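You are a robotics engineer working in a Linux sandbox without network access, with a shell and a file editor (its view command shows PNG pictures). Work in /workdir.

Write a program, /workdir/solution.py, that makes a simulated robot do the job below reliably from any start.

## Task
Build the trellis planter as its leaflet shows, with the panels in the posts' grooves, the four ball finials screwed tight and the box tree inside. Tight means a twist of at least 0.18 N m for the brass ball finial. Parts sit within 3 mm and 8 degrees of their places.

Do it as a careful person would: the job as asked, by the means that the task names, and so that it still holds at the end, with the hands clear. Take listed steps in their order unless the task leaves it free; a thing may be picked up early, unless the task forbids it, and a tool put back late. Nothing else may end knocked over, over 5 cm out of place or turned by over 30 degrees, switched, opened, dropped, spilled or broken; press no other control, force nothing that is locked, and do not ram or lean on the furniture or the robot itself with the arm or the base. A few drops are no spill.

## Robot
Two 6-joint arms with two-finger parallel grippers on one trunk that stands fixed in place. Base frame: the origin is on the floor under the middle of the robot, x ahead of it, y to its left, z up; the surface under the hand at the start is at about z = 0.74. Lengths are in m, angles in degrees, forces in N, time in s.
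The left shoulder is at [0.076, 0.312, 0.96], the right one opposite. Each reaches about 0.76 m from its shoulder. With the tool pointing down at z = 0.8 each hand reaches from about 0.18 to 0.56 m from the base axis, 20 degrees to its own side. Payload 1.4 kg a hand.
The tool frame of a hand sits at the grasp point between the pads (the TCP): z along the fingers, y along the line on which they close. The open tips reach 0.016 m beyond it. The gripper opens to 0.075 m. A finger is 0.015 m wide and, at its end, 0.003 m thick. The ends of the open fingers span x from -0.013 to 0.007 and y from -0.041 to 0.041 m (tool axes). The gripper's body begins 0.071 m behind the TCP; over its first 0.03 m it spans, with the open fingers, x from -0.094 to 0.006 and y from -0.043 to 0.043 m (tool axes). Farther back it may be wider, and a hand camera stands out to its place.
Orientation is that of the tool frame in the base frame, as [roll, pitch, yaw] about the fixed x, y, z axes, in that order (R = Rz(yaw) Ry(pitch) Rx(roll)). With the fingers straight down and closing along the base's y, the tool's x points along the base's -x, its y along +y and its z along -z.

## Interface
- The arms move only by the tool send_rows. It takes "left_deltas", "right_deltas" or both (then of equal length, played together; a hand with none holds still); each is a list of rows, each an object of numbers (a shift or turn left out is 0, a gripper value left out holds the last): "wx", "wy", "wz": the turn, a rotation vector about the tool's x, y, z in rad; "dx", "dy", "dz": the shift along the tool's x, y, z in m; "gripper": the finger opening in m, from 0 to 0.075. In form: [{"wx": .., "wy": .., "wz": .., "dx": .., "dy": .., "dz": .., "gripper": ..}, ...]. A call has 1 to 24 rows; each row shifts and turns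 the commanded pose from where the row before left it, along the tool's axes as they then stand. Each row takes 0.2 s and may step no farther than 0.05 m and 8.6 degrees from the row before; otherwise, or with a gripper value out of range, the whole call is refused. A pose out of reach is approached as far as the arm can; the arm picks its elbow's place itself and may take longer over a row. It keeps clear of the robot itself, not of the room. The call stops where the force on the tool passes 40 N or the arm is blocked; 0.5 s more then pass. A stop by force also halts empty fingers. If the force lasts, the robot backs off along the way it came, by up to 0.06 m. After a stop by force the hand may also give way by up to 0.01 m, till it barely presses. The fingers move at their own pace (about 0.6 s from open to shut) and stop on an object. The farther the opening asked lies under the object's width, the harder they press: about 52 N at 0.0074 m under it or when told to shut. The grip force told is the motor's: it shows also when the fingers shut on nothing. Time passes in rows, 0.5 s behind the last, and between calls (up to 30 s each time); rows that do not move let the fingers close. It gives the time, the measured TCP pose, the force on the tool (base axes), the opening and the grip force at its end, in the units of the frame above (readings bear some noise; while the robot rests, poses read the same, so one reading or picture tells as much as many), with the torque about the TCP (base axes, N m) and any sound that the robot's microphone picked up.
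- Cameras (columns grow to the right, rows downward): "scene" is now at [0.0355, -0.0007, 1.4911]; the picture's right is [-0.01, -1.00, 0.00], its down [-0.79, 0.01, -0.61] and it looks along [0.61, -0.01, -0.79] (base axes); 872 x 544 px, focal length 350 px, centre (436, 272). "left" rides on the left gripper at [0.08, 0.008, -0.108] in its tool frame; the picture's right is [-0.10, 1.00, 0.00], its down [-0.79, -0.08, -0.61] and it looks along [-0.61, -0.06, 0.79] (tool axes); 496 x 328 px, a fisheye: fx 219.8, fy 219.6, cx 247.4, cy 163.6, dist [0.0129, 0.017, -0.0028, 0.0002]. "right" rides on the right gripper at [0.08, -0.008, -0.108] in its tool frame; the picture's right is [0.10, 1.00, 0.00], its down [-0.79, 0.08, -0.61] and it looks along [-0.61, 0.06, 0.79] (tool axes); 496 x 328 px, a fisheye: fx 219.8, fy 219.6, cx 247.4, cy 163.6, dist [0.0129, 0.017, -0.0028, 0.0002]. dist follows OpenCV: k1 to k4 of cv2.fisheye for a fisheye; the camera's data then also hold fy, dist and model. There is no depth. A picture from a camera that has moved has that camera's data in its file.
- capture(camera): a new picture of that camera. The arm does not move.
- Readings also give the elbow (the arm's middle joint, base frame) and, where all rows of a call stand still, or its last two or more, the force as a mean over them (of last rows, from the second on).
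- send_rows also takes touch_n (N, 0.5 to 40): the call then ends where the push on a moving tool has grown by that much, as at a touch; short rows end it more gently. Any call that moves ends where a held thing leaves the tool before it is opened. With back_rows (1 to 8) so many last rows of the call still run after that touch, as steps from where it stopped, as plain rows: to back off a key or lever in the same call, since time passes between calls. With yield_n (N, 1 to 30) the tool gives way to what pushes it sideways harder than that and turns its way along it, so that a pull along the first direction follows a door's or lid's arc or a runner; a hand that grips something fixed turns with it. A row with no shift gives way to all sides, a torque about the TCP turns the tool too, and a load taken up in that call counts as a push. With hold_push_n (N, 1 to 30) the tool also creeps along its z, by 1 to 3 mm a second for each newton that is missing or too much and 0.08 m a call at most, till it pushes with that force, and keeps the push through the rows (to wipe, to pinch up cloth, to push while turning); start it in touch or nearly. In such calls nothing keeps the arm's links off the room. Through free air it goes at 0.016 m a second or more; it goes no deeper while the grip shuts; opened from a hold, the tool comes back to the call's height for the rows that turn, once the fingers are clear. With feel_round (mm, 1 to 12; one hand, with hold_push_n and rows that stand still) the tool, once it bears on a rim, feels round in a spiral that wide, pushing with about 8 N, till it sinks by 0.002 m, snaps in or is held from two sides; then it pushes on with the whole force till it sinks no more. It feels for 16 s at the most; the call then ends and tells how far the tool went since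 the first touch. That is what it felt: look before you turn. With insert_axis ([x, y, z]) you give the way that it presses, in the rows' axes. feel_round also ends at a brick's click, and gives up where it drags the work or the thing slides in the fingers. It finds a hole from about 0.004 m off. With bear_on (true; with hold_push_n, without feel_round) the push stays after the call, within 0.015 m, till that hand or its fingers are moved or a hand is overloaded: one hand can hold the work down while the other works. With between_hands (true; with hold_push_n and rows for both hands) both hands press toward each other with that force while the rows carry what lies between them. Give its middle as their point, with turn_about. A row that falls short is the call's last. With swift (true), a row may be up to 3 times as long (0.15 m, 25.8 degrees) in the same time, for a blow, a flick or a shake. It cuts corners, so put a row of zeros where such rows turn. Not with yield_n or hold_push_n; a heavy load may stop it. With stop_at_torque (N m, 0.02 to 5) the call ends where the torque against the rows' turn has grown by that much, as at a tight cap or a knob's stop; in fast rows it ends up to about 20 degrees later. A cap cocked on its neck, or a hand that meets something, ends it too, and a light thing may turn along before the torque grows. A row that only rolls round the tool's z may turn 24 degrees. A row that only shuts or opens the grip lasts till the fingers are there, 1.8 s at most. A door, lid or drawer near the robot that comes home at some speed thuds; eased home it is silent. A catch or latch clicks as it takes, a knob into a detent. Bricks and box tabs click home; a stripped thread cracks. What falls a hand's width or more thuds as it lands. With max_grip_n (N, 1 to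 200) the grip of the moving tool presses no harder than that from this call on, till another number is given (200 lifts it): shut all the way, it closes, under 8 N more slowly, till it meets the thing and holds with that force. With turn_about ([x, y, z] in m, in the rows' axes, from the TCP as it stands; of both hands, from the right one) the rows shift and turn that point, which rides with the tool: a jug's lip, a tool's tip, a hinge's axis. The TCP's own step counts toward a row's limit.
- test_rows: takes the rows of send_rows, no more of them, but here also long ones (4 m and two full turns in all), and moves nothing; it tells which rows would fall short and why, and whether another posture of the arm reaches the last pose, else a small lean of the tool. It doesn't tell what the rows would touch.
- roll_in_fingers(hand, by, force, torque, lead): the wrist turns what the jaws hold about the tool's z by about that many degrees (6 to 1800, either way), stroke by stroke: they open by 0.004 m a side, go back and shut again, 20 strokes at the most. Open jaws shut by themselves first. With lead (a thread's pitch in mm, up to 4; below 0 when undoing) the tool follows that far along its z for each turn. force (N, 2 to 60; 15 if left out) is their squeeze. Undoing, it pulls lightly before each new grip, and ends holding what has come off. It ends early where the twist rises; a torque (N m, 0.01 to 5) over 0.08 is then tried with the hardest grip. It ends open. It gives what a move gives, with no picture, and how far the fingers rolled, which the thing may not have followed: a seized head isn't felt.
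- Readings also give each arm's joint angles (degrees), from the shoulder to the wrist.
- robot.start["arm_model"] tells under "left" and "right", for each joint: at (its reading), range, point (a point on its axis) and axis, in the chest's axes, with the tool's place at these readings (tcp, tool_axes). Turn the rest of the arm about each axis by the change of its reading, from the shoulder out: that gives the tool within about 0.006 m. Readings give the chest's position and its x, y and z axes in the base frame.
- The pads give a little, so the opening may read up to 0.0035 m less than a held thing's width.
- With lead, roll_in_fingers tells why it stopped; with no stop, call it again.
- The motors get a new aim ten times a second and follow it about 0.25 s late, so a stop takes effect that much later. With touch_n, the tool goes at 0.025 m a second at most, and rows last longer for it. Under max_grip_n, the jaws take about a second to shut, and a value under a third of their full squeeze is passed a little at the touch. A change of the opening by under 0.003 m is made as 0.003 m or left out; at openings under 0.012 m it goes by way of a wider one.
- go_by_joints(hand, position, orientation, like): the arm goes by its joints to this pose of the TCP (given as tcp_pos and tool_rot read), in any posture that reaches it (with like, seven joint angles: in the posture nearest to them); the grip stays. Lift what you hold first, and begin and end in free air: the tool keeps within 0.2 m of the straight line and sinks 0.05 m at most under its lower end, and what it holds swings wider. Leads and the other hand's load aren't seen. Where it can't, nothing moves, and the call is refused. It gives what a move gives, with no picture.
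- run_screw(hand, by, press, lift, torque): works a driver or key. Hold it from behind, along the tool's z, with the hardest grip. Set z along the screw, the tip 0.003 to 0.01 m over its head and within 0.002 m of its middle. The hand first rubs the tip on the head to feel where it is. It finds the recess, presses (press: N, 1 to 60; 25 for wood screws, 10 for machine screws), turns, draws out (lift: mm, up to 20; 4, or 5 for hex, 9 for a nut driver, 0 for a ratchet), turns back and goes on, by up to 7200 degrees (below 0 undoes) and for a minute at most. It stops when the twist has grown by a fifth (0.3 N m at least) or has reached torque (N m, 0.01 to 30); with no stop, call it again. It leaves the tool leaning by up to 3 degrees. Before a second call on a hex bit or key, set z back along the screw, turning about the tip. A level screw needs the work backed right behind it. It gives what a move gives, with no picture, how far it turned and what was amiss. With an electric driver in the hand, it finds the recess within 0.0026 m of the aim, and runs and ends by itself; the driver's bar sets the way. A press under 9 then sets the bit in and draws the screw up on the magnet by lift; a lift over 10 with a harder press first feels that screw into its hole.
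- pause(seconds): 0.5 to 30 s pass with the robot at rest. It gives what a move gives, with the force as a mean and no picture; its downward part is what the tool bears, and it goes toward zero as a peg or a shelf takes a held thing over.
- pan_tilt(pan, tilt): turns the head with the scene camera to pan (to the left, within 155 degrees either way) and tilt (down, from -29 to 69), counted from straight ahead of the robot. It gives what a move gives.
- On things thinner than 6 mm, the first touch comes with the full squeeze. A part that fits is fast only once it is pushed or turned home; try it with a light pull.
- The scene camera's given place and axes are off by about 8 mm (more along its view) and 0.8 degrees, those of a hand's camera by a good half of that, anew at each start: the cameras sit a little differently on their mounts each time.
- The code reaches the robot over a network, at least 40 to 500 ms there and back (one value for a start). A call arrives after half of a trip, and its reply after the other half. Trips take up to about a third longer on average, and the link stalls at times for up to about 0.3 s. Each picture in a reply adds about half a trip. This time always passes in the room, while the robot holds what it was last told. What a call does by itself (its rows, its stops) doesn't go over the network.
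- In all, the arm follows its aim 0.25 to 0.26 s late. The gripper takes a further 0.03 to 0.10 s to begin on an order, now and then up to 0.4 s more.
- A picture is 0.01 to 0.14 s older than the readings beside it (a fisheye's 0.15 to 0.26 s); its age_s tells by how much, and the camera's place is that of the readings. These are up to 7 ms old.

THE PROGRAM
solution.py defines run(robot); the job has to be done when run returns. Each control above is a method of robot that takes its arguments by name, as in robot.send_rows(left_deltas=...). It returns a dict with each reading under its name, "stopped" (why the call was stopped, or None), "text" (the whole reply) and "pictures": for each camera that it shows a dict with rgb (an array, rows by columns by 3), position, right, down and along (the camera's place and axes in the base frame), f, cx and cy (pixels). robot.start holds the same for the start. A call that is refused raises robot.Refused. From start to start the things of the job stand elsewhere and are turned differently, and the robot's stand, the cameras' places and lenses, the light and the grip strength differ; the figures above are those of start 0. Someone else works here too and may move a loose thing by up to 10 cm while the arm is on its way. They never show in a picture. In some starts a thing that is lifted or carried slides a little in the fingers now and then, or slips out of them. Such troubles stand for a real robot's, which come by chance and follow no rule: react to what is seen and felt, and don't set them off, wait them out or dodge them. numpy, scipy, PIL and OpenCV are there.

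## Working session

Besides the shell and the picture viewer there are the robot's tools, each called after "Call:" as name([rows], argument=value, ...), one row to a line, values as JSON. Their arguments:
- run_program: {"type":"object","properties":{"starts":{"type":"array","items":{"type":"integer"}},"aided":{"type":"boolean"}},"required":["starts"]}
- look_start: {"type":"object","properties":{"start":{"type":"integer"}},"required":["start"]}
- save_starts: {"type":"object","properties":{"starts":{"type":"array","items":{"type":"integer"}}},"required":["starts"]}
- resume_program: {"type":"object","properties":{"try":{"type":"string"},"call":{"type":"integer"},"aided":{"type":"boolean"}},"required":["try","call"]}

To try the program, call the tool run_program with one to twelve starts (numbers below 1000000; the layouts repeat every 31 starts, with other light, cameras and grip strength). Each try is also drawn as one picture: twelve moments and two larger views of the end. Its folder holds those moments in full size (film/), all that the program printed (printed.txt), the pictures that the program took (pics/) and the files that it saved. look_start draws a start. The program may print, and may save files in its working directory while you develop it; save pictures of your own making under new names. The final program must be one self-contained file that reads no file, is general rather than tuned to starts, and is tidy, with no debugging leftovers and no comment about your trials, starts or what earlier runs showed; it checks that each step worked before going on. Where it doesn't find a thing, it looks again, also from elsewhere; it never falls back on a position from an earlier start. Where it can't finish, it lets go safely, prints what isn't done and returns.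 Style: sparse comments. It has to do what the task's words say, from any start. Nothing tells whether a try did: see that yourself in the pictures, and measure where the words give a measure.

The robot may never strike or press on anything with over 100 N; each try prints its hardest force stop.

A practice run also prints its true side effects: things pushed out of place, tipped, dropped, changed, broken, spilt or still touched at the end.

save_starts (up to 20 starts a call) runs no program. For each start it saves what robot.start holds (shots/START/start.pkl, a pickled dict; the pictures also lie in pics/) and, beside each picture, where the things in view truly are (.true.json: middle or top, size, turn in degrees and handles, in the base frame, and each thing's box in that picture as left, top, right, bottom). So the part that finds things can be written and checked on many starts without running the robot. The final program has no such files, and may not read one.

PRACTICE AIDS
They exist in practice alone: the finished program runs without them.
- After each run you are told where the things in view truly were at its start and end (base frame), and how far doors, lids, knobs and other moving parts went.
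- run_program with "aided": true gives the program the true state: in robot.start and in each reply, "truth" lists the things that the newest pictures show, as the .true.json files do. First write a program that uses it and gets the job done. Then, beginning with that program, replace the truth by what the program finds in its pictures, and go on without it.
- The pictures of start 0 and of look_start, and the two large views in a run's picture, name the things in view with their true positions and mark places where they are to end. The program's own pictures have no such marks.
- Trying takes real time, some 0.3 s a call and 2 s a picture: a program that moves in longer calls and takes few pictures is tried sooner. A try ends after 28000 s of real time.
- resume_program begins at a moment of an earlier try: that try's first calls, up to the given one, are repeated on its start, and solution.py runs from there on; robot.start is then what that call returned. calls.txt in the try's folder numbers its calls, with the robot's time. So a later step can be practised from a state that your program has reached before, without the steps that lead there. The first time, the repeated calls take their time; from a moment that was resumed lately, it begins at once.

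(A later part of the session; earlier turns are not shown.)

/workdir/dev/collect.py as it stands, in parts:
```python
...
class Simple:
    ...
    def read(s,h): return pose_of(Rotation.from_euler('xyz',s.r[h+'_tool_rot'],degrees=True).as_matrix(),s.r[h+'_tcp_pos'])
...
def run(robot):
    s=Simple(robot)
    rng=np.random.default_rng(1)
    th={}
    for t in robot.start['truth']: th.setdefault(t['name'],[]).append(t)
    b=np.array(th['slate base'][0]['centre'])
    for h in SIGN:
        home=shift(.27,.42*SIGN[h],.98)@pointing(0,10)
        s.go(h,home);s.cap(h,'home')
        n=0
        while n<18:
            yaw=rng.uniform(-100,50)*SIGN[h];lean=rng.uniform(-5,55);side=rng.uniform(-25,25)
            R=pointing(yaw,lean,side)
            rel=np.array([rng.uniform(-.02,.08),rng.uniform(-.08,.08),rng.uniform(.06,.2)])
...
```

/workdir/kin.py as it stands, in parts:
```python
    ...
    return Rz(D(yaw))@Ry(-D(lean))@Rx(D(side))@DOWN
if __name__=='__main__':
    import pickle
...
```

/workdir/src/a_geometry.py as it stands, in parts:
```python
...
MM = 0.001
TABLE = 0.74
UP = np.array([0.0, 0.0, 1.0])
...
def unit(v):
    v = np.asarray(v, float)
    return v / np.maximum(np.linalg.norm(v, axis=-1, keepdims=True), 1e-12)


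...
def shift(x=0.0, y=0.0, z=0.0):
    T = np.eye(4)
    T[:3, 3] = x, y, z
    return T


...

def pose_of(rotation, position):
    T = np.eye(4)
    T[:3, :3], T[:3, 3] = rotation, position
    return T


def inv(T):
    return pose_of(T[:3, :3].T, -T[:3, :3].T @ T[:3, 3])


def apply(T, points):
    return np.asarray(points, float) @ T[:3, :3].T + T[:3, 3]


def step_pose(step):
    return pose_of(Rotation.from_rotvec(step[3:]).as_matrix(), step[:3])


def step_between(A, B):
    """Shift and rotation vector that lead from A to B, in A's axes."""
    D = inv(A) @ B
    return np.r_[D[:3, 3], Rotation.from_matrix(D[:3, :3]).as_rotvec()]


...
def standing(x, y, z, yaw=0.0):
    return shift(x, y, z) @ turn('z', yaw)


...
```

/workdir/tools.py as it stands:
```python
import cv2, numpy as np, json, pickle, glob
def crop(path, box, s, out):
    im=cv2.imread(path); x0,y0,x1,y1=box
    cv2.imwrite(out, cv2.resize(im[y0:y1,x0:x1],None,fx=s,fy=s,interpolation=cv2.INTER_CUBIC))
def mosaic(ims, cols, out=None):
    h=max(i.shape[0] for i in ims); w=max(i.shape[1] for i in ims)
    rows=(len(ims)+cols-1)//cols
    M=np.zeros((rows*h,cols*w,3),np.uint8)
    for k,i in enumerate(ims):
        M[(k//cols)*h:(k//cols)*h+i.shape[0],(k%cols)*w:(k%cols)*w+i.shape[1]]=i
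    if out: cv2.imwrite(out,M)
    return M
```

View /workdir/v/a.png

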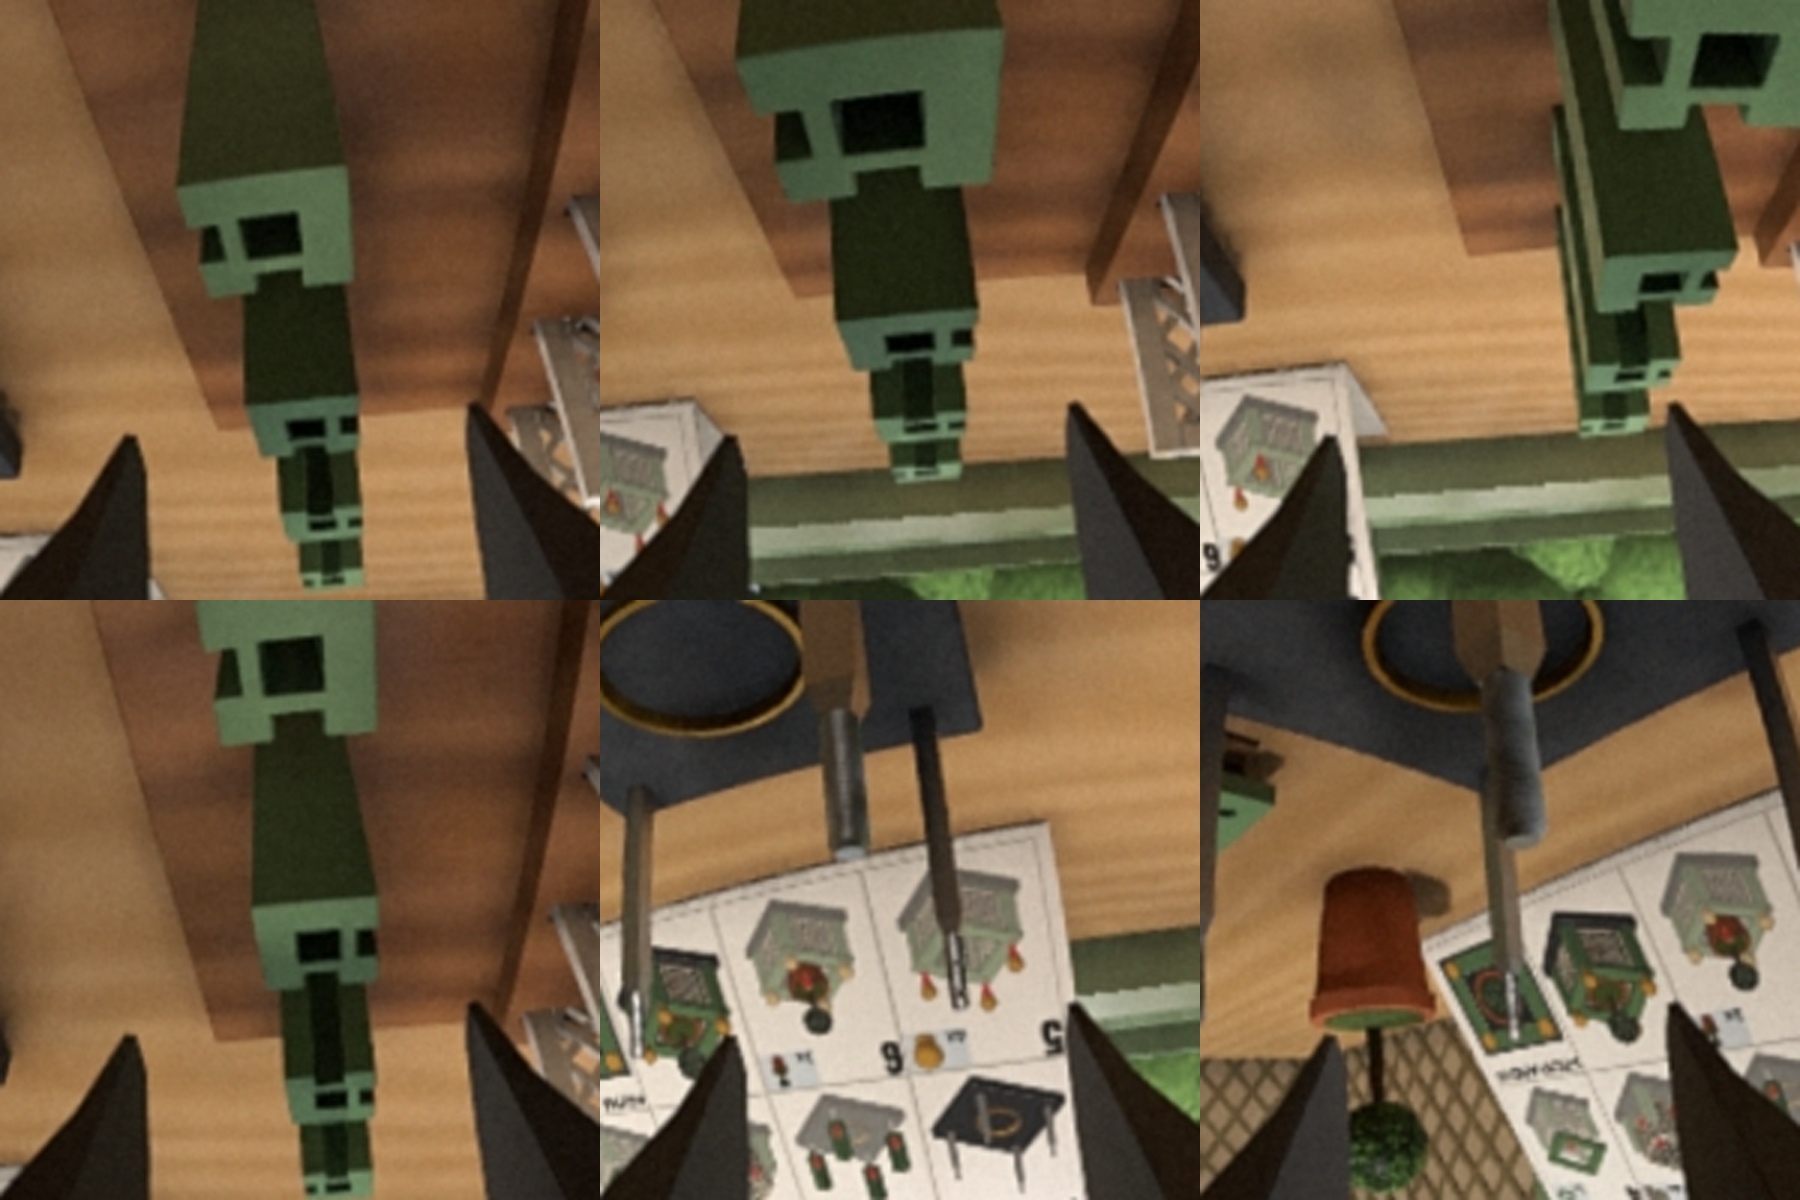

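```bash
cd /workdir; cat > src/b_shapes.py <<'E'


# ---------------------------------------------------------------- shapes

class Shape:
    """Edges of a part as sample points, with the boxes by which it hides things."""

    def __init__(self, spacing=2.5 * MM):
        self.spacing = spacing
        self.rows, self.cones, self.balls, self.boxes = [], [], [], []

    def edge(self, a, b, face1, face2, weight=1.0, hollow=False):
        a, b = np.array(a, float), np.array(b, float)
        count = max(2, round(np.linalg.norm(b - a) / self.spacing))
        for f in (np.arange(count) + 0.75) / (count + 0.5):
            self.rows.append(np.r_[a + f * (b - a), unit(b - a), face1, face2, weight, hollow])

    def outline(self, corners, z, face, weight=1.0, hollow=False):
        """A level polygon; material lies to the left of its sides."""
        for a, b in zip(corners, np.roll(corners, -1, axis=0)):
            self.edge([*a, z], [*b, z], face, unit([b[1] - a[1], a[0] - b[0], 0]), weight, hollow)

    def uprights(self, corners, z0, z1, weight=1.0):
        for a, b, c in zip(np.roll(corners, 1, axis=0), corners, np.roll(corners, -1, axis=0)):
            n1, n2 = unit([b[1] - a[1], a[0] - b[0], 0]), unit([c[1] - b[1], b[0] - c[0], 0])
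            if np.cross(n1, n2)[2] > 0:
                self.edge([*b, z0], [*b, z1], n1, n2, weight)

    def circle(self, centre, radius, face, outward=1.0, weight=1.0):
        count = max(10, round(2 * np.pi * radius / self.spacing))
        for a in np.arange(count) * 2 * np.pi / count:
            out = np.array([np.cos(a), np.sin(a), 0])
            self.rows.append(np.r_[centre + radius * out, np.cross(UP, out), face, outward * out, weight, 0])

    def block(self, low, high):
        self.boxes.append((np.array(low, float), np.array(high, float)))

    def edges_from(self, eye):
        """Points, tangents, outward directions, weights and silhouette flags of what faces the eye."""
        parts = []
        if self.rows:
            self.table = getattr(self, 'table', None) if hasattr(self, 'table') else np.array(self.rows)
            point, tangent, n1, n2 = (self.table[:, i:i + 3] for i in (0, 3, 6, 9))
            sight = unit(eye - point)
            c1, c2 = (sight * n1).sum(1), (sight * n2).sum(1)
            most, least = np.maximum(c1, c2), np.minimum(c1, c2)
            seen = np.where(self.table[:, 13] > 0, least > 0.08, most > 0.08)
            parts.append(np.c_[point, tangent, n1 + n2, self.table[:, 12], least < 0][seen])
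        for centre, z0, r0, z1, r1, weight in self.cones:
            count = max(2, round((z1 - z0) / self.spacing))
            f = (np.arange(count) + 0.75) / (count + 0.5)
            slope, radius = (r1 - r0) / (z1 - z0), r0 + f * (r1 - r0)
            off = eye[:2] - centre
            cosine = (r0 + slope * (eye[2] - z0)) / np.linalg.norm(off)
            for side in (1, -1) if abs(cosine) < 0.95 else ():
                a = np.arctan2(off[1], off[0]) + side * np.arccos(cosine)
                out = np.array([np.cos(a), np.sin(a), 0])
                point = np.r_[centre, z0] + np.outer(f * (z1 - z0), UP) + np.outer(radius, out)
                parts.append(np.c_[point, np.tile(np.r_[unit(UP + slope * out), out, weight, 1], (count, 1))])
        for centre, radius, lowest, weight in self.balls:
            sight, sine = unit(eye - centre), radius / np.linalg.norm(eye - centre)
            u = unit(np.cross(sight, [0.1, 0.2, 1]))
            a = np.linspace(0, 2 * np.pi, max(24, round(7 * radius / self.spacing)), endpoint=False)
            ring = np.outer(np.cos(a), u) + np.outer(np.sin(a), np.cross(sight, u))
            point = centre + radius * (sine * sight + np.sqrt(1 - sine ** 2) * ring)
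            rows = np.c_[point, np.cross(sight, ring), ring, np.tile([weight, 1], (len(a), 1))]
            parts.append(rows[point[:, 2] > lowest])
        return np.vstack(parts) if parts else np.zeros((0, 11))

    def hides(self, eye, points):
        hidden = np.zeros(len(points), bool)
        way = eye - points
        way[np.abs(way) < 1e-9] = 1e-9
        for low, high in self.boxes:
            t0, t1 = (low - points) / way, (high - points) / way
            enter, leave = np.minimum(t0, t1).max(1), np.maximum(t0, t1).min(1)
            hidden |= (leave > np.maximum(enter, 0)) & (enter < 1)
        return hidden


def square(half_x, half_y=None, centre=(0.0, 0.0)):
    half_y = half_x if half_y is None else half_y
    return np.array([[-half_x, -half_y], [half_x, -half_y], [half_x, half_y], [-half_x, half_y]]) + centre
E
cat > src/d_vision.py <<'E'


# ---------------------------------------------------------------- pictures and fitting

class Body:
    """Something with a pose. `spread` is how far a fit may move it (shifts, turns), about `pivot`."""

    def __init__(self, shape, pose, spread=None, pivot=(0.0, 0.0, 0.0)):
        self.shape, self.pose, self.spread, self.pivot = shape, pose.copy(), spread, shift(*pivot)

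    def move(self, step):
        self.pose = self.pose @ self.pivot @ step_pose(step) @ inv(self.pivot)

    @property
    def at(self):
        return self.pose[:3, 3]


def spread(shifts, turns):
    return np.r_[np.broadcast_to(shifts, 3) * MM, np.radians(np.broadcast_to(turns, 3))]


class View(Body):
    """A picture with its camera."""

    def __init__(self, picture):
        axes = np.column_stack([picture['right'], picture['down'], picture['along']])
        super().__init__(None, pose_of(Rotation.from_matrix(axes).as_matrix(), picture['position']))
        self.rgb = picture['rgb'].astype(np.float32)
        self.focal = np.array([picture['f'], picture.get('fy', picture['f'])])
        self.centre = np.array([picture['cx'], picture['cy']]) - 0.5
        self.dist = picture.get('dist')
        self.free = np.zeros(self.rgb.shape[:2], np.uint8)
        self.free[4:-4, 4:-4] = 1
        if self.dist is not None:
            rows, cols = np.indices(self.free.shape)
            self.free[np.hypot(cols - self.centre[0], rows - self.centre[1]) > 1.09 * self.focal[0]] = 0

    def bend(self, theta):
        k, t2 = self.dist, theta ** 2
        return theta * (1 + t2 * (k[0] + t2 * (k[1] + t2 * (k[2] + t2 * k[3]))))

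    def lens(self, points):
        """Pixels of points given in the camera's frame."""
        if self.dist is None:
            return points[..., :2] / np.maximum(points[..., 2:], 1e-3) * self.focal + self.centre
        r = np.maximum(np.hypot(points[..., 0], points[..., 1]), 1e-9)
        scale = self.bend(np.minimum(np.arctan2(r, points[..., 2]), 1.6)) / r
        return points[..., :2] * scale[..., None] * self.focal + self.centre

    def pixels(self, points):
        return self.lens(apply(inv(self.pose), points))

    def rays(self, pixels):
        xy = (np.asarray(pixels, float) - self.centre) / self.focal
        z = np.ones_like(xy[..., :1])
        if self.dist is not None:
            r = np.maximum(np.linalg.norm(xy, axis=-1, keepdims=True), 1e-9)
            theta = r.copy()
            for _ in range(5):
                theta *= r / self.bend(theta)
            xy, z = xy * np.sin(theta) / r, np.cos(theta)
        return unit(np.concatenate([xy, z], -1)) @ self.pose[:3, :3].T

    def on_level(self, pixels, z):
        rays = self.rays(pixels)
        return self.at + rays * ((z - self.at[2]) / np.minimum(rays[..., 2:], -1e-3))

    def look_up(self, image, pixels):
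        height, width = image.shape[:2]
        cols = np.clip(pixels[..., 0] + 0.5, 0, width - 1).astype(int)
        rows = np.clip(pixels[..., 1] + 0.5, 0, height - 1).astype(int)
        return image[rows, cols]

    def sample(self, image, pixels):
        flat = pixels.reshape(len(pixels), -1, 2).astype(np.float32)
        values = cv2.remap(image, flat, None, cv2.INTER_CUBIC, borderMode=cv2.BORDER_REPLICATE)
        return values.reshape(pixels.shape[:-1] + image.shape[2:])


class Edges:
    """The edge samples of one body that a view should show."""

    def __init__(self, view, body, others=()):
        self.view, self.body = view, body
        eye = apply(inv(body.pose), view.at)
        rows = body.shape.edges_from(eye)
        world = apply(body.pose, rows[:, :3])
        uv = view.pixels(world)
        along = view.pixels(apply(body.pose, rows[:, :3] + 1e-4 * rows[:, 3:6])) - uv
        outward = view.pixels(apply(body.pose, rows[:, :3] + 1e-4 * rows[:, 6:9])) - uv
        normal = unit(along[:, ::-1] * [1, -1])
        normal *= np.where((normal * outward).sum(1) < 0, -1, 1)[:, None]
        keep = (view.look_up(view.free, uv) > 0) & ~body.shape.hides(eye, rows[:, :3])
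        for other in others:
            if other is not body:
                to_other = inv(other.pose)
                keep &= ~other.shape.hides(apply(to_other, view.at), apply(to_other, world))
        density = np.clip(np.linalg.norm(along, axis=1) * body.shape.spacing / 1e-4 / 2.5, 0.1, 1.3)
        self.points, self.uv, self.normal = rows[keep, :3], uv[keep], normal[keep]
        self.weight, self.rim = (rows[:, 9] * density)[keep], rows[keep, 10] > 0

    def measure(self, reach):
        """Finds, across each sample, the likeliest edge of the picture."""
        self.found, self.strength = self.uv.copy(), np.zeros(len(self.uv))
        if not len(self.uv):
            return
        s = np.arange(-np.ceil(reach) - 1.5, np.ceil(reach) + 1.6, 0.5)
        tangent = self.normal[:, ::-1] * [1, -1]
        grid = (self.uv[:, None, None] + s[None, :, None, None] * self.normal[:, None, None]
                + np.array([-1.2, 0, 1.2])[None, None, :, None] * tangent[:, None, None])
        profile = self.view.sample(self.view.rgb, grid).mean(2)
        slope = np.linalg.norm(profile[:, 3:] + profile[:, 2:-1] - profile[:, 1:-2] - profile[:, :-3], axis=2) / 2
        s = (s[1:-2] + s[2:-1]) / 2
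        before, peak, after = slope[:, :-2], slope[:, 1:-1], slope[:, 2:]
        offset = s[1:-1] + 0.25 * (before - after) / np.minimum(before - 2 * peak + after, -1e-6)
        strength = peak ** 2 / (peak ** 2 + 9.0 ** 2) * ((peak >= before) & (peak > after))
        score = strength * np.sqrt(peak) * np.exp(-(offset / reach) ** 2 * 1.5) * (np.abs(offset) < reach + 0.5)
        best = np.arange(len(score)), score.argmax(1)
        self.strength = strength[best] * (score[best] > 0)
        self.found = self.uv + self.normal * np.where(self.strength > 0, offset[best], 0)[:, None]

    def misses(self):
        uv = self.view.pixels(apply(self.body.pose, self.points))
        return ((self.found - uv) * self.normal).sum(1)

    def gradients(self):
        """How the samples move across their edges for a small step of the body and of the view."""
        world = apply(self.body.pose, self.points)
        uv = self.view.pixels(world)
        slope = np.column_stack([((self.view.pixels(world + 1e-5 * axis) - uv) * self.normal).sum(1) / 1e-5
                                 for axis in np.eye(3)])
        result = []
        for thing, sign in ((self.body, 1), (self.view, -1)):
            frame = thing.pose @ thing.pivot
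            local = sign * slope @ frame[:3, :3]
            result.append((thing, np.c_[local, np.cross(apply(inv(frame), world), local)]))
        return result

    def agreement(self, within=1.0):
        """Share of the expected edges that the picture shows where they should be."""
        hit = self.strength * (np.abs(self.misses()) < within)
        return float((hit * self.weight).sum() / (self.weight.sum() + 1.0))


EDGE_NOISE = 0.8


def fit(views, bodies, screens=(), reaches=(5, 3, 2, 1.3, 1.3), priors=None):
    """Moves the views and bodies that have a spread until the bodies' edges lie on the pictures' edges."""
    loose = [thing for thing in (*views, *bodies) if thing.spread is not None]
    where = {thing: slice(6 * i, 6 * i + 6) for i, thing in enumerate(loose)}
    priors = {thing: (priors or {}).get(thing, thing.pose) @ thing.pivot for thing in loose}
    stiffness = np.concatenate([1 / thing.spread ** 2 for thing in loose] + [[]])
    for reach in reaches:
        sets = [Edges(view, body, (*bodies, *screens)) for view in views for body in bodies]
        for edges in sets:
            edges.measure(reach)
        for scale in (0.5 * reach, 0.35 * reach, 0.3 * reach) if loose else ():
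            H = np.diag(stiffness)
            g = stiffness * np.concatenate([step_between(t.pose @ t.pivot, priors[t]) for t in loose])
            for edges in sets:
                miss = edges.misses()
                J = np.zeros((len(miss), len(g)))
                for thing, gradient in edges.gradients():
                    if thing in where:
                        J[:, where[thing]] = gradient
                w = edges.weight * edges.strength / (1 + (miss / scale) ** 2) / EDGE_NOISE ** 2
                H += J.T @ (J * w[:, None])
                g += J.T @ (w * miss)
            step = np.linalg.solve(H, g)
            for thing in loose:
                thing.move(step[where[thing]])
    if loose:
        covariance = np.linalg.inv(H)
        for thing in loose:
            thing.covariance = covariance[where[thing], where[thing]]
    return sets
E
cat > dev/dv.py <<'E'
import glob,pickle,json,sys,os
def load(names):
    g={}
    for f in sorted(glob.glob('/workdir/src/*.py')):
        if os.path.basename(f)[0] in names: exec(compile(open(f).read(),f,'exec'),g)
    return g
import cv2,numpy as np
def overlay(view,sets,s=3,box=None,found=False):
    im=cv2.resize(np.clip(view.rgb,0,255).astype(np.uint8)[...,::-1],None,fx=s,fy=s,interpolation=cv2.INTER_CUBIC)
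    for e in sets:
        if e.view is not view or not len(e.uv): continue
        P=e.body.pose
        uv=view.pixels(e.points@P[:3,:3].T+P[:3,3])
        ok=(np.abs(e.misses())<1)&(e.strength>.3) if hasattr(e,'found') else np.ones(len(uv),bool)
        for p,k in zip(uv,ok):
            cv2.circle(im,tuple(np.int32((p+.5)*s*16-8)),12 if s<3 else 16,(255,255,0) if k else (255,0,255),-1,cv2.LINE_AA,4)
    if box: im=im[int(box[1]*s):int(box[3]*s),int(box[0]*s):int(box[2]*s)]
    return im
def mosaic(ims, cols, out=None):
    h=max(i.shape[0] for i in ims); w=max(i.shape[1] for i in ims)
    rows=(len(ims)+cols-1)//cols
    M=np.zeros((rows*h,cols*w,3),np.uint8)
    for k,i in enumerate(ims):
        M[(k//cols)*h:(k//cols)*h+i.shape[0],(k%cols)*w:(k%cols)*w+i.shape[1]]=i
    if out: cv2.imwrite(out,M)
    return M
np.set_printoptions(suppress=True,linewidth=170,precision=2)
E
python3 -c "
from tools import *
L=pickle.load(open('runs/008_start19/log.pkl','rb'))
ims=[l['pic']['rgb'][:,:,::-1] for l in L if l['tag']=='fingers']
mosaic([cv2.resize(np.uint8(255*(i[110:,60:440]/255.)**.5),None,fx=2.2,fy=2.2,interpolation=cv2.INTER_CUBIC) for i in (ims[6],ims[7],ims[4],ims[5])],2,'v/a.png')
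print([ (l['read']['left_finger_gap']) for l in L if l['tag']=='fingers'])
"
```

```text
[0.0499, 0.0499, 0.0239, 0.0239, 0.0, 0.0, 0.0747, 0.0747]
```

View /workdir/v/a.png

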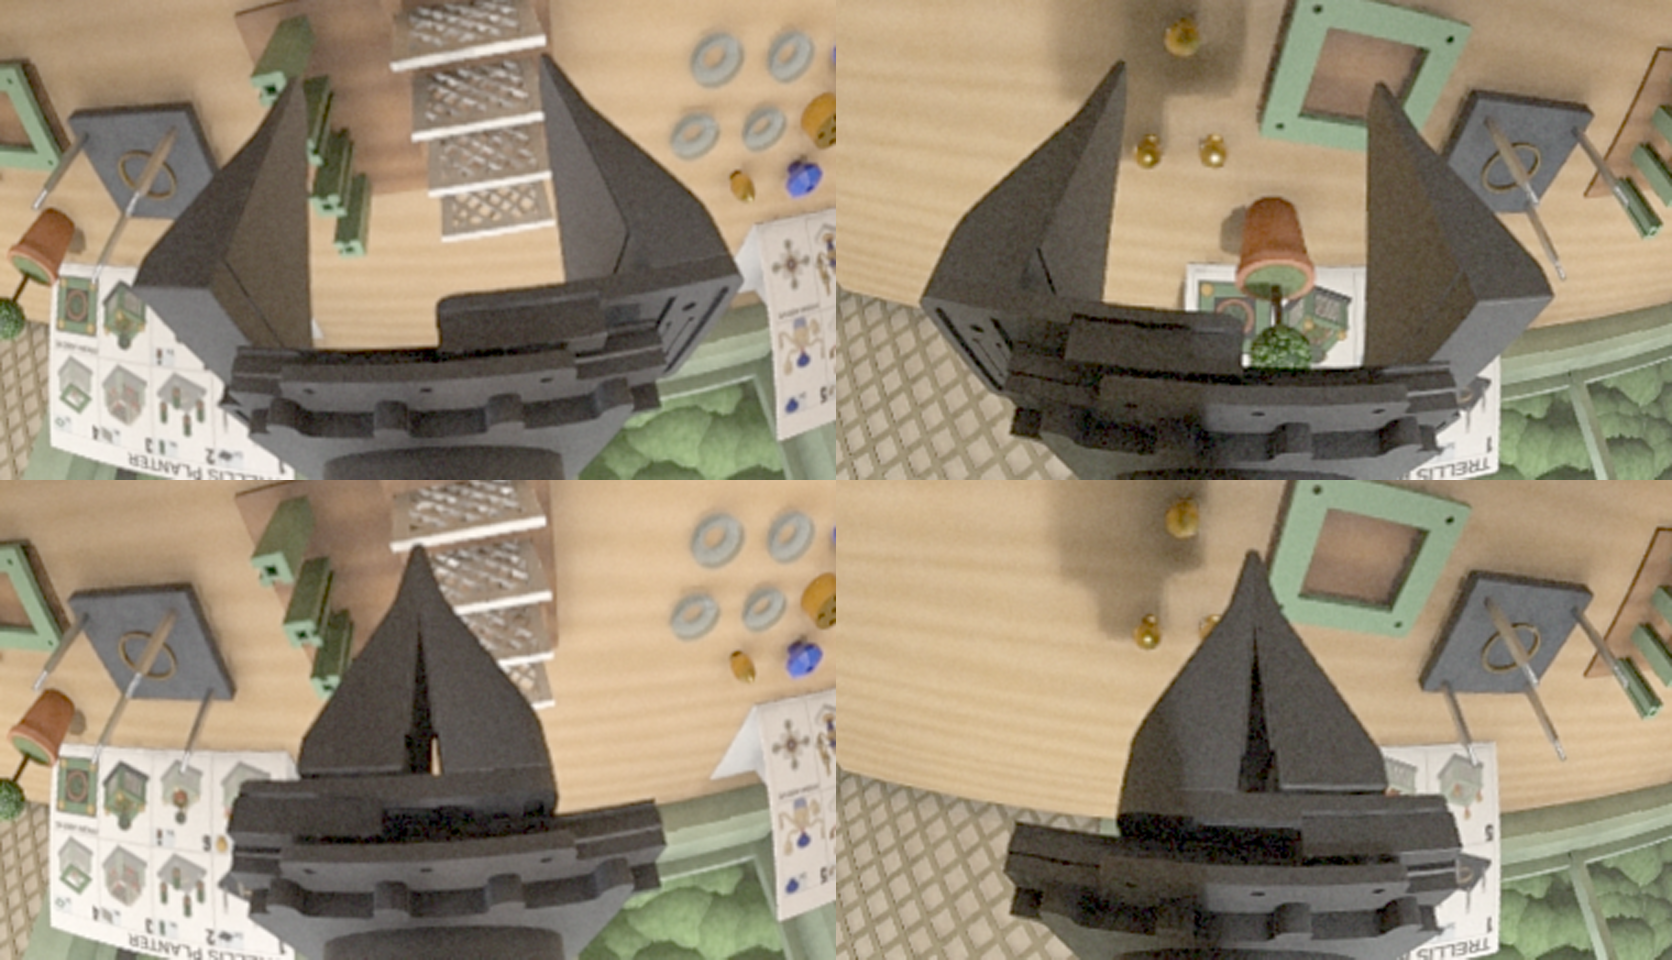

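```bash
cd /workdir; cat >> src/d_vision.py <<'E'


def edge_maps(view, blur):
    """How clearly the picture has an edge, for each of eight directions of its normal."""
    maps = view.__dict__.setdefault('maps', {})
    if blur not in maps:
        smooth = cv2.GaussianBlur(view.rgb, (0, 0), 0.8)
        gx, gy = cv2.Sobel(smooth, -1, 1, 0, scale=1 / 8), cv2.Sobel(smooth, -1, 0, 1, scale=1 / 8)
        xx, xy, yy = (gx * gx).sum(2), (gx * gy).sum(2), (gy * gy).sum(2)
        power = xx + yy
        clear = view.free / (power + 8.0 ** 2)
        layers = []
        for a in np.arange(8) * np.pi / 8:
            layer = np.maximum((xx - yy) * np.cos(2 * a) + 2 * xy * np.sin(2 * a) - 0.4 * power, 0) * clear / 0.6
            layer = cv2.GaussianBlur(layer.astype(np.float32), (0, 0), blur)
            layers.append(layer - 0.7 * cv2.GaussianBlur(layer, (0, 0), 3 * blur + 3))
        maps[blur] = np.stack(layers, -1)
    return maps[blur]


def edge_scores(view, points, tangents, weights, moves, blur):
    """Mean edge evidence for world points under each of several rigid moves."""
    maps, scores = edge_maps(view, blur), []
    to_camera = (inv(view.pose) @ moves).astype(np.float32)
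    both = np.vstack([points, points + 1e-3 * tangents]).astype(np.float32)
    for part in np.array_split(to_camera, len(moves) * len(points) // 200000 + 1):
        uv = view.lens(both @ part[:, :3, :3].transpose(0, 2, 1) + part[:, None, :3, 3])
        uv, along = uv[:, :len(points)], uv[:, len(points):] - uv[:, :len(points)]
        layer = np.rint(np.arctan2(along[..., 0], -along[..., 1]) * 8 / np.pi).astype(int) % 8
        cols = np.clip(uv[..., 0] + 0.5, 0, maps.shape[1] - 1).astype(int)
        rows = np.clip(uv[..., 1] + 0.5, 0, maps.shape[0] - 1).astype(int)
        scores.append(maps[rows, cols, layer] @ weights / weights.sum())
    return np.concatenate(scores)
E
python3 - <<'E'
s=open('/workdir/src/d_vision.py').read()
s=s.replace("self.points, self.uv, self.normal = rows[keep, :3], uv[keep], normal[keep]","self.points, self.tangents, self.uv, self.normal = rows[keep, :3], rows[keep, 3:6], uv[keep], normal[keep]")
open('/workdir/src/d_vision.py','w').write(s)
E
cat > dev/cal1.py <<'E'
from dv import *
globals().update(load('abd'))
import itertools,time
def base_shape(p):
    s=Shape()
    h=p['half']*MM;top=p['top']*MM;a=p['a']*MM;w=p['w']*MM
    s.outline(square(h),top,UP);s.outline(square(p['half0']*MM),0,-UP);s.uprights(square(h),0,top,.3)
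    s.block([-h+.0005,-h+.0005,0],[h-.0005,h-.0005,top-.0005])
    s.circle(np.array([0,0,p['rz']*MM]),p['ro']*MM,UP,1,.5);s.circle(np.array([0,0,p['rz']*MM]),p['ri']*MM,UP,-1,.5)
    for c in square(a):
        s.uprights(square(w,centre=c),top+.002,.095,.5)
        s.cones.append((c,.112,p['r']*MM,.132,p['r']*MM,1.))
        s.block([*(c-w+.0004),top],[*(c+w-.0004),.105])
    return s
P0=dict(half=76,half0=76,top=14,a=56,w=3.7,r=2.5,rz=19,ro=31,ri=28)
def rough_mask(v):
    cv2.fillPoly(v.free,[np.array([[188,130],[200,130],[205,255],[305,250],[303,122],[318,122],[430,235],[400,330],[130,330],[100,235]])],0)
def lock(v,bodies,ang=7,roll=6):
    E=[Edges(v,b,bodies) for b in bodies]
    pts=np.vstack([apply(e.body.pose,e.points) for e in E]);tan=np.vstack([e.tangents@e.body.pose[:3,:3].T for e in E]);w=np.concatenate([e.weight for e in E])
    k=max(1,len(pts)//200);pts,tan,w=pts[::k],tan[::k],w[::k]
    g=np.array(list(itertools.product(np.arange(-ang,ang+.1,.7),np.arange(-ang,ang+.1,.7),np.arange(-roll,roll+.1,2),(-.008,0,.008))))
    M=np.tile(np.eye(4),(len(g),1,1));M[:,:3,:3]=Rotation.from_rotvec(g[:,:3],degrees=True).as_matrix();M[:,2,3]=g[:,3]
    sc=edge_scores(v,pts,tan,w,v.pose@M@inv(v.pose),1.5)
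    v.pose=v.pose@inv(M[sc.argmax()]);return sc.max(),g[sc.argmax()]
if __name__=='__main__':
  out=[];ims=[]
  for st in (0,19,22):
    L=pickle.load(open(f'/workdir/runs/008_start{st}/log.pkl','rb'))
    t=[t for t in L[-11]['truth']+L[1]['truth'] if t['name']=='slate base'][0]
    B=Body(base_shape(P0),standing(*t['centre'][:2],TABLE,t['yaw']))
    for l in L:
        if l['tag']!='base': continue
        v=View(l['pic']);rough_mask(v);T0=v.pose.copy();t0=time.time()
        sc,g=lock(v,[B]);v.spread=spread(15,5)
        E=fit([v],[B],priors={v:T0})
        st6=step_between(T0,v.pose)
        print(st,l['cam'],'%.2f %.2f'%(sc,E[0].agreement()),st6[:3]*1000,np.degrees(st6[3:]),'%.1f'%(time.time()-t0)) if st==19 else None
        out.append((st,l,v.pose,B.pose,E[0].agreement()))
        if st==19: ims.append(overlay(v,E,1.5,(50,0,450,260)))
  pickle.dump(out,open('/workdir/dev/cal1.pkl','wb'))
  mosaic(ims[::4],3,'/workdir/v/a.png')
E
cd dev; python3 cal1.py
```

```text
19 left 0.34 0.82 [ -1.01 -12.11   5.3 ] [ 0.46 -1.33  0.09] 0.2
19 left 0.25 0.75 [ -2.73 -14.63  -0.39] [-0.51 -0.96 -0.13] 0.2
19 left 0.27 0.75 [ -3.55 -13.66  -4.37] [ 0.04 -1.24  0.06] 0.2
19 left 0.32 0.73 [ -1.86 -13.3   -2.42] [ 0.64 -1.6   0.27] 0.2
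19 left 0.36 0.73 [ 2.06 -4.5   7.63] [1.14 0.47 1.82] 0.2
19 left 0.35 0.75 [ 0.81 -6.17  3.09] [1.8  0.03 1.87] 0.2
19 left 0.29 0.70 [  4.67 -13.17  -0.12] [ 1.44 -1.13  0.9 ] 0.2
19 left 0.34 0.83 [  5.34 -11.75  -0.91] [ 1.1  -0.85  0.58] 0.2
19 left 0.31 0.73 [ -1.97 -13.63  -0.74] [ 0.6  -1.26  0.18] 0.2
19 left 0.34 0.83 [  5.18 -10.97   0.08] [ 1.79 -1.12  1.65] 0.2
19 left 0.31 0.77 [  2.55 -15.49   3.19] [ 0.61 -0.25  2.39] 0.2
19 left 0.30 0.75 [ -3.23 -15.58  -4.62] [ 0.75 -1.72  0.72] 0.2
19 left 0.29 0.77 [ -2.49 -14.47  -0.21] [ 0.06 -1.11  0.34] 0.2
19 left 0.32 0.75 [-1.43 -9.66  4.3 ] [ 1.07 -2.01  0.46] 0.2
19 left 0.29 0.70 [  1.81 -14.85  -2.27] [ 1.37 -1.73  1.05] 0.2
19 left 0.34 0.80 [ -3.43 -13.69  -3.46] [ 0.21 -1.18  0.34] 0.2
19 left 0.29 0.74 [ -3.01 -17.02  -0.08] [ 0.02 -1.32  0.12] 0.2
19 left 0.32 0.79 [ -3.37 -12.24   3.57] [ 0.3  -1.71 -0.21] 0.2
19 right 0.24 0.71 [  2.35 -12.47  -0.77] [ 0.55 -0.6   0.02] 0.2
19 right 0.34 0.80 [ -1.43 -11.32   5.49] [ 0.44 -0.66  0.08] 0.2
19 right 0.25 0.67 [  2.5  -14.39   5.07] [ 0.06 -0.33  0.68] 0.2
19 right 0.33 0.73 [ -3.9  -11.8    7.69] [-0.15 -0.07  0.38] 0.2
19 right 0.28 0.67 [  1.92 -12.79   6.59] [ 0.29 -0.34  0.65] 0.2
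19 right 0.37 0.86 [-3.37 -8.19 10.71] [0.05 0.01 0.44] 0.2
19 right 0.34 0.76 [  0.21 -13.49   1.79] [ 0.15 -0.11  0.24] 0.2
19 right 0.32 0.79 [ -0.81 -13.17   3.49] [ 0.22 -0.01  0.36] 0.2
19 right 0.32 0.71 [  3.59 -10.51   6.8 ] [ 0.39 -0.26  0.19] 0.2
19 right 0.33 0.70 [  1.49 -10.14   6.  ] [ 0.42 -0.22  0.09] 0.2
19 right 0.30 0.79 [  1.06 -11.59   6.79] [ 0.27 -0.16  0.5 ] 0.2
19 right 0.31 0.77 [  1.12 -10.49   5.21] [0.65 0.08 0.18] 0.2
19 right 0.30 0.78 [  0.27 -12.93   1.02] [ 0.17 -0.26  0.01] 0.2
19 right 0.27 0.67 [ -3.08 -12.69   3.33] [-0.09 -0.45  0.17] 0.2
19 right 0.36 0.81 [ -4.02 -10.84   2.08] [0.58 0.03 0.2 ] 0.2
19 right 0.31 0.81 [ 1.98 -9.84  7.07] [ 0.65 -0.46  0.04] 0.2
19 right 0.31 0.79 [  0.28 -10.33   6.83] [ 0.85 -0.44  0.01] 0.2
19 right 0.34 0.74 [ -1.32 -12.94   4.43] [ 0.55 -0.52  0.19] 0.2
```

View /workdir/v/a.png

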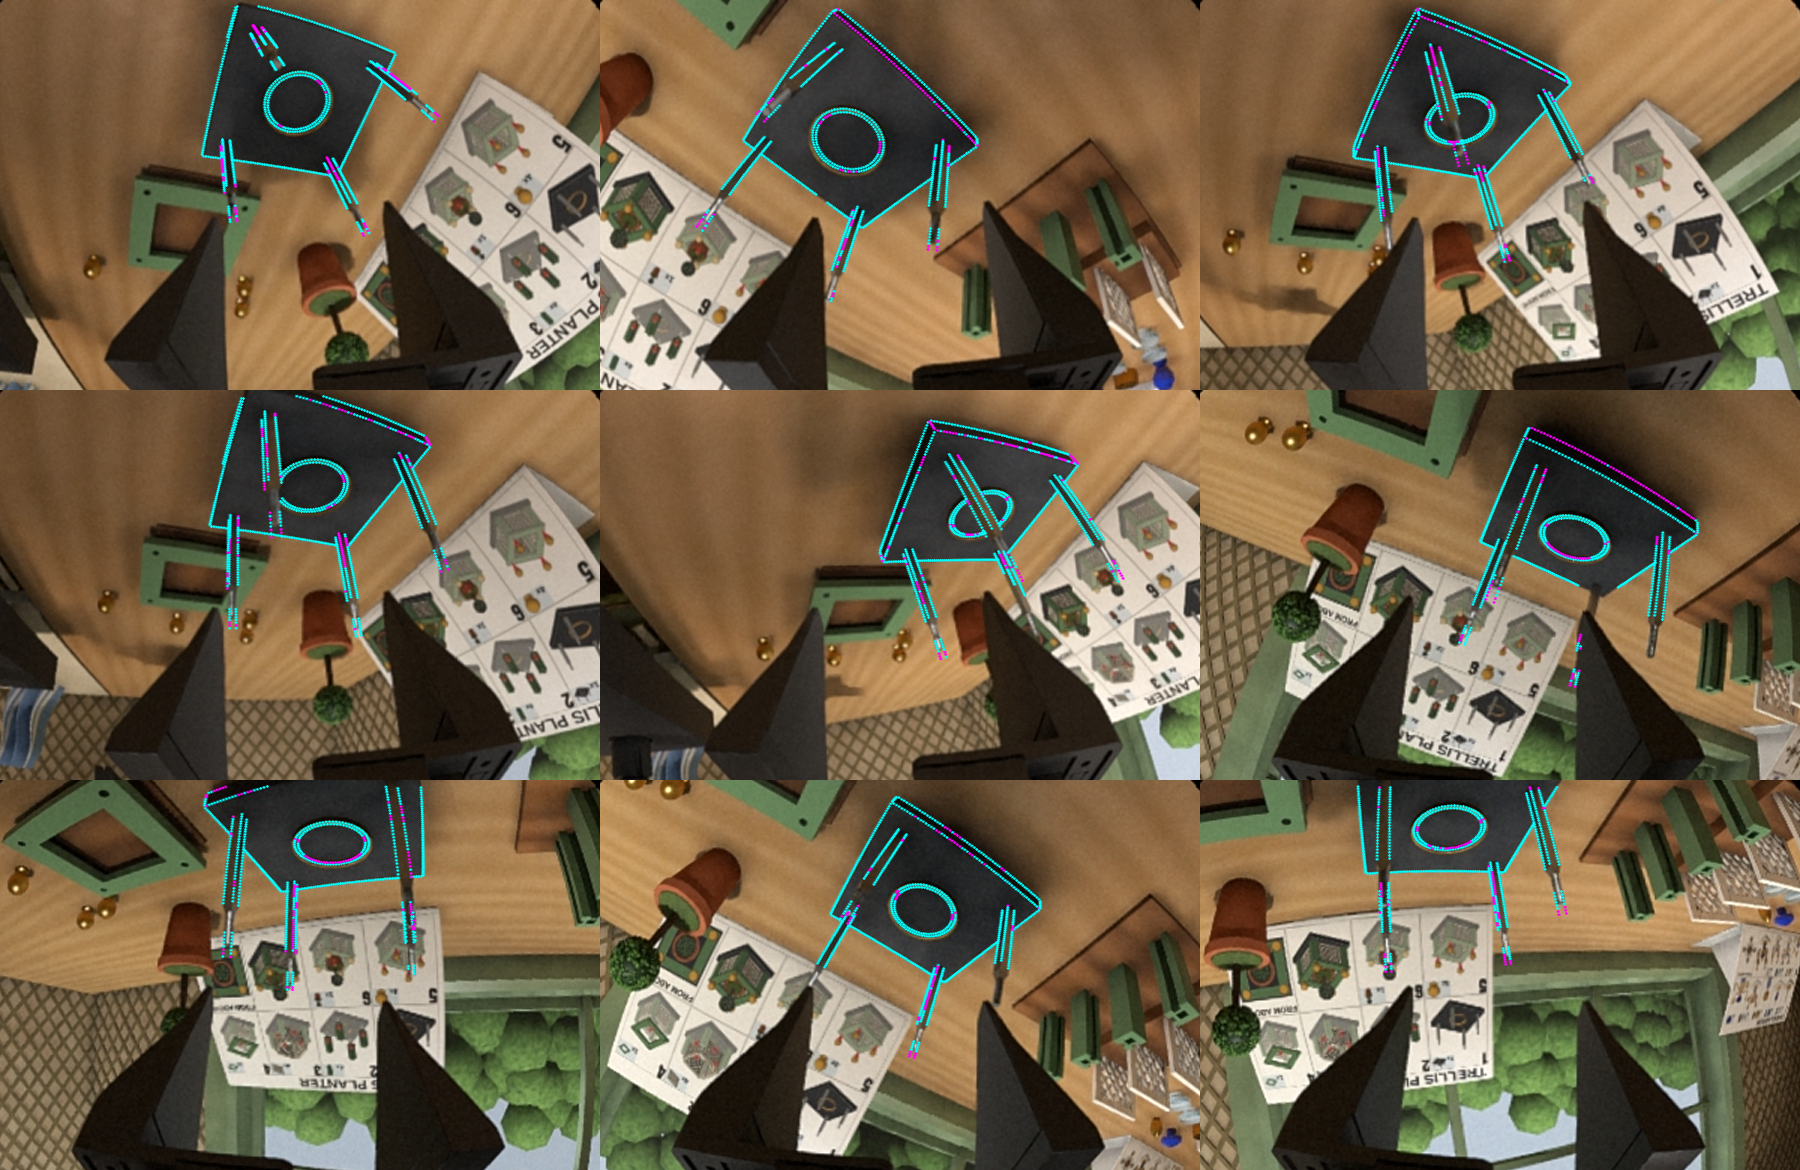

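```bash
cd /workdir/dev; cat > shapecal.py <<'E'
from dv import *
globals().update(load('abd'))
def calibrate(make,p,free,items,reaches=(3,2,1.5,1.2,1.2),verbose=True):
    """make(p)->list of (shape, local pose); items: (view, pose of group, screens). view poses are refit."""
    p=dict(p)
    for reach in reaches:
        parts=make(p);dparts=[make({**p,k:p[k]+.01}) for k in free]
        H=np.eye(len(free))*1e-1;g=np.zeros(len(free));ag=[];allsets=[];res=[]
        for v,G,scr in items:
            bodies=[Body(s,G@T) for s,T in parts]
            sets=fit([v],bodies,scr,reaches=(reach,reach),priors={v:v.pose.copy()});allsets.append(sets)
            Js=[];ws=[];ms=[]
            for bi,e in enumerate(sets):
                if not len(e.uv): continue
                eye=apply(inv(e.body.pose),v.at);rows=e.body.shape.edges_from(eye)[:,:3]
                idx=np.linalg.norm(rows[None]-e.points[:,None],axis=2).argmin(1)
                uv=v.pixels(apply(e.body.pose,rows[idx]));cols=[]
                for dp in dparts:
                    r2=dp[bi][0].edges_from(eye)[:,:3]
                    if len(r2)!=len(rows): cols=None;break
                    cols.append(((v.pixels(apply(G@dp[bi][1],r2[idx]))-uv)*e.normal).sum(1)/.01)
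                if cols is None: continue
                m=e.misses();Js.append(np.c_[np.array(cols).T,e.gradients()[1][1]]);ms.append(m);ws.append(e.weight*e.strength/(1+(m/(.35*reach))**2))
                ag.append(e.agreement())
            if not Js: continue
            J=np.vstack(Js);w=np.concatenate(ws);m=np.concatenate(ms);n=len(free)
            A=J.T@(J*w[:,None]);b=J.T@(w*m);A[n:,n:]+=np.diag(1/v.spread**2)
            K=A[:n,n:]@np.linalg.inv(A[n:,n:]);H+=A[:n,:n]-K@A[n:,:n];g+=b[:n]-K@b[n:];res.append(np.sqrt((w*m*m).sum()/w.sum()))
        d=np.linalg.solve(H,g)
        for k,x in zip(free,d): p[k]+=x*1.2
        if verbose: print(reach,'agree %.3f rms %.3f'%(np.mean(ag),np.mean(res)),{k:round(float(p[k]),2) for k in free})
    return p,allsets
E
cat > cal2.py <<'E'
from shapecal import *
import cal1
D=pickle.load(open('cal1.pkl','rb'))
def make(p):
    s=Shape()
    h=p['half']*MM;top=p['top']*MM;a=p['a']*MM;w=p['w']*MM
    s.outline(square(h),top,UP);s.outline(square(p['half0']*MM),0,-UP,.3);s.uprights(square(h),0.002,top-.002,.3)
    s.block([-h+.0005,-h+.0005,0],[h-.0005,h-.0005,top-.0005])
    s.circle(np.array([0,0,p['rz']*MM]),p['ro']*MM,UP,1,.5);s.circle(np.array([0,0,p['rz']*MM]),p['ri']*MM,UP,-1,.5)
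    for c in square(a):
        s.uprights(square(w,centre=c),.02,.095,.5)
        s.cones.append((c,.112,p['r']*MM,.130,p['r']*MM,1.))
        s.block([*(c-w+.0004),top],[*(c+w-.0004),.105])
    return [(s,np.eye(4))]
items=[]
for st,l,T,B,ag in D[::2]:
    v=View(l['pic']);cal1.rough_mask(v);v.pose=T;v.spread=spread(20,5);items.append((v,B,()))
p,sets=calibrate(make,cal1.P0,['top','a','w','r','rz','ro','ri'],items,reaches=(3,3,3,2,2,2,1.5,1.5,1.2,1.2))
def zoom(v,s):
    uv=s[0].uv;lo=np.maximum(uv.min(0)-15,0);return overlay(v,s,4,(*lo,*(lo+[220,200])))
mosaic([zoom(items[i][0],sets[i]) for i in (20,24,30,33)],2,'../v/a.png')
E
python3 cal2.py
```

```text
3 agree 0.728 rms 0.514 {'top': 17.47, 'a': 56.4, 'w': 3.96, 'r': 2.41, 'rz': 22.16, 'ro': 31.73, 'ri': 28.71}
3 agree 0.751 rms 0.458 {'top': 17.94, 'a': 56.51, 'w': 3.98, 'r': 2.35, 'rz': 23.04, 'ro': 32.0, 'ri': 29.56}
3 agree 0.759 rms 0.447 {'top': 18.01, 'a': 56.54, 'w': 3.98, 'r': 2.3, 'rz': 23.42, 'ro': 32.09, 'ri': 30.24}
2 agree 0.786 rms 0.360 {'top': 18.06, 'a': 56.56, 'w': 3.98, 'r': 2.32, 'rz': 23.48, 'ro': 32.17, 'ri': 30.49}
2 agree 0.788 rms 0.357 {'top': 18.08, 'a': 56.56, 'w': 3.98, 'r': 2.33, 'rz': 23.42, 'ro': 32.21, 'ri': 30.71}
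2 agree 0.787 rms 0.356 {'top': 18.09, 'a': 56.56, 'w': 3.98, 'r': 2.34, 'rz': 23.25, 'ro': 32.23, 'ri': 30.98}
1.5 agree 0.795 rms 0.307 {'top': 18.15, 'a': 56.57, 'w': 3.98, 'r': 2.37, 'rz': 23.11, 'ro': 32.22, 'ri': 31.34}
1.5 agree 0.800 rms 0.301 {'top': 18.17, 'a': 56.57, 'w': 3.98, 'r': 2.4, 'rz': 22.95, 'ro': 32.21, 'ri': 31.75}
1.2 agree 0.803 rms 0.265 {'top': 18.15, 'a': 56.57, 'w': 3.98, 'r': 2.42, 'rz': 22.9, 'ro': 32.21, 'ri': 31.99}
1.2 agree 0.802 rms 0.261 {'top': 18.14, 'a': 56.57, 'w': 3.98, 'r': 2.45, 'rz': 22.89, 'ro': 32.21, 'ri': 32.11}
```

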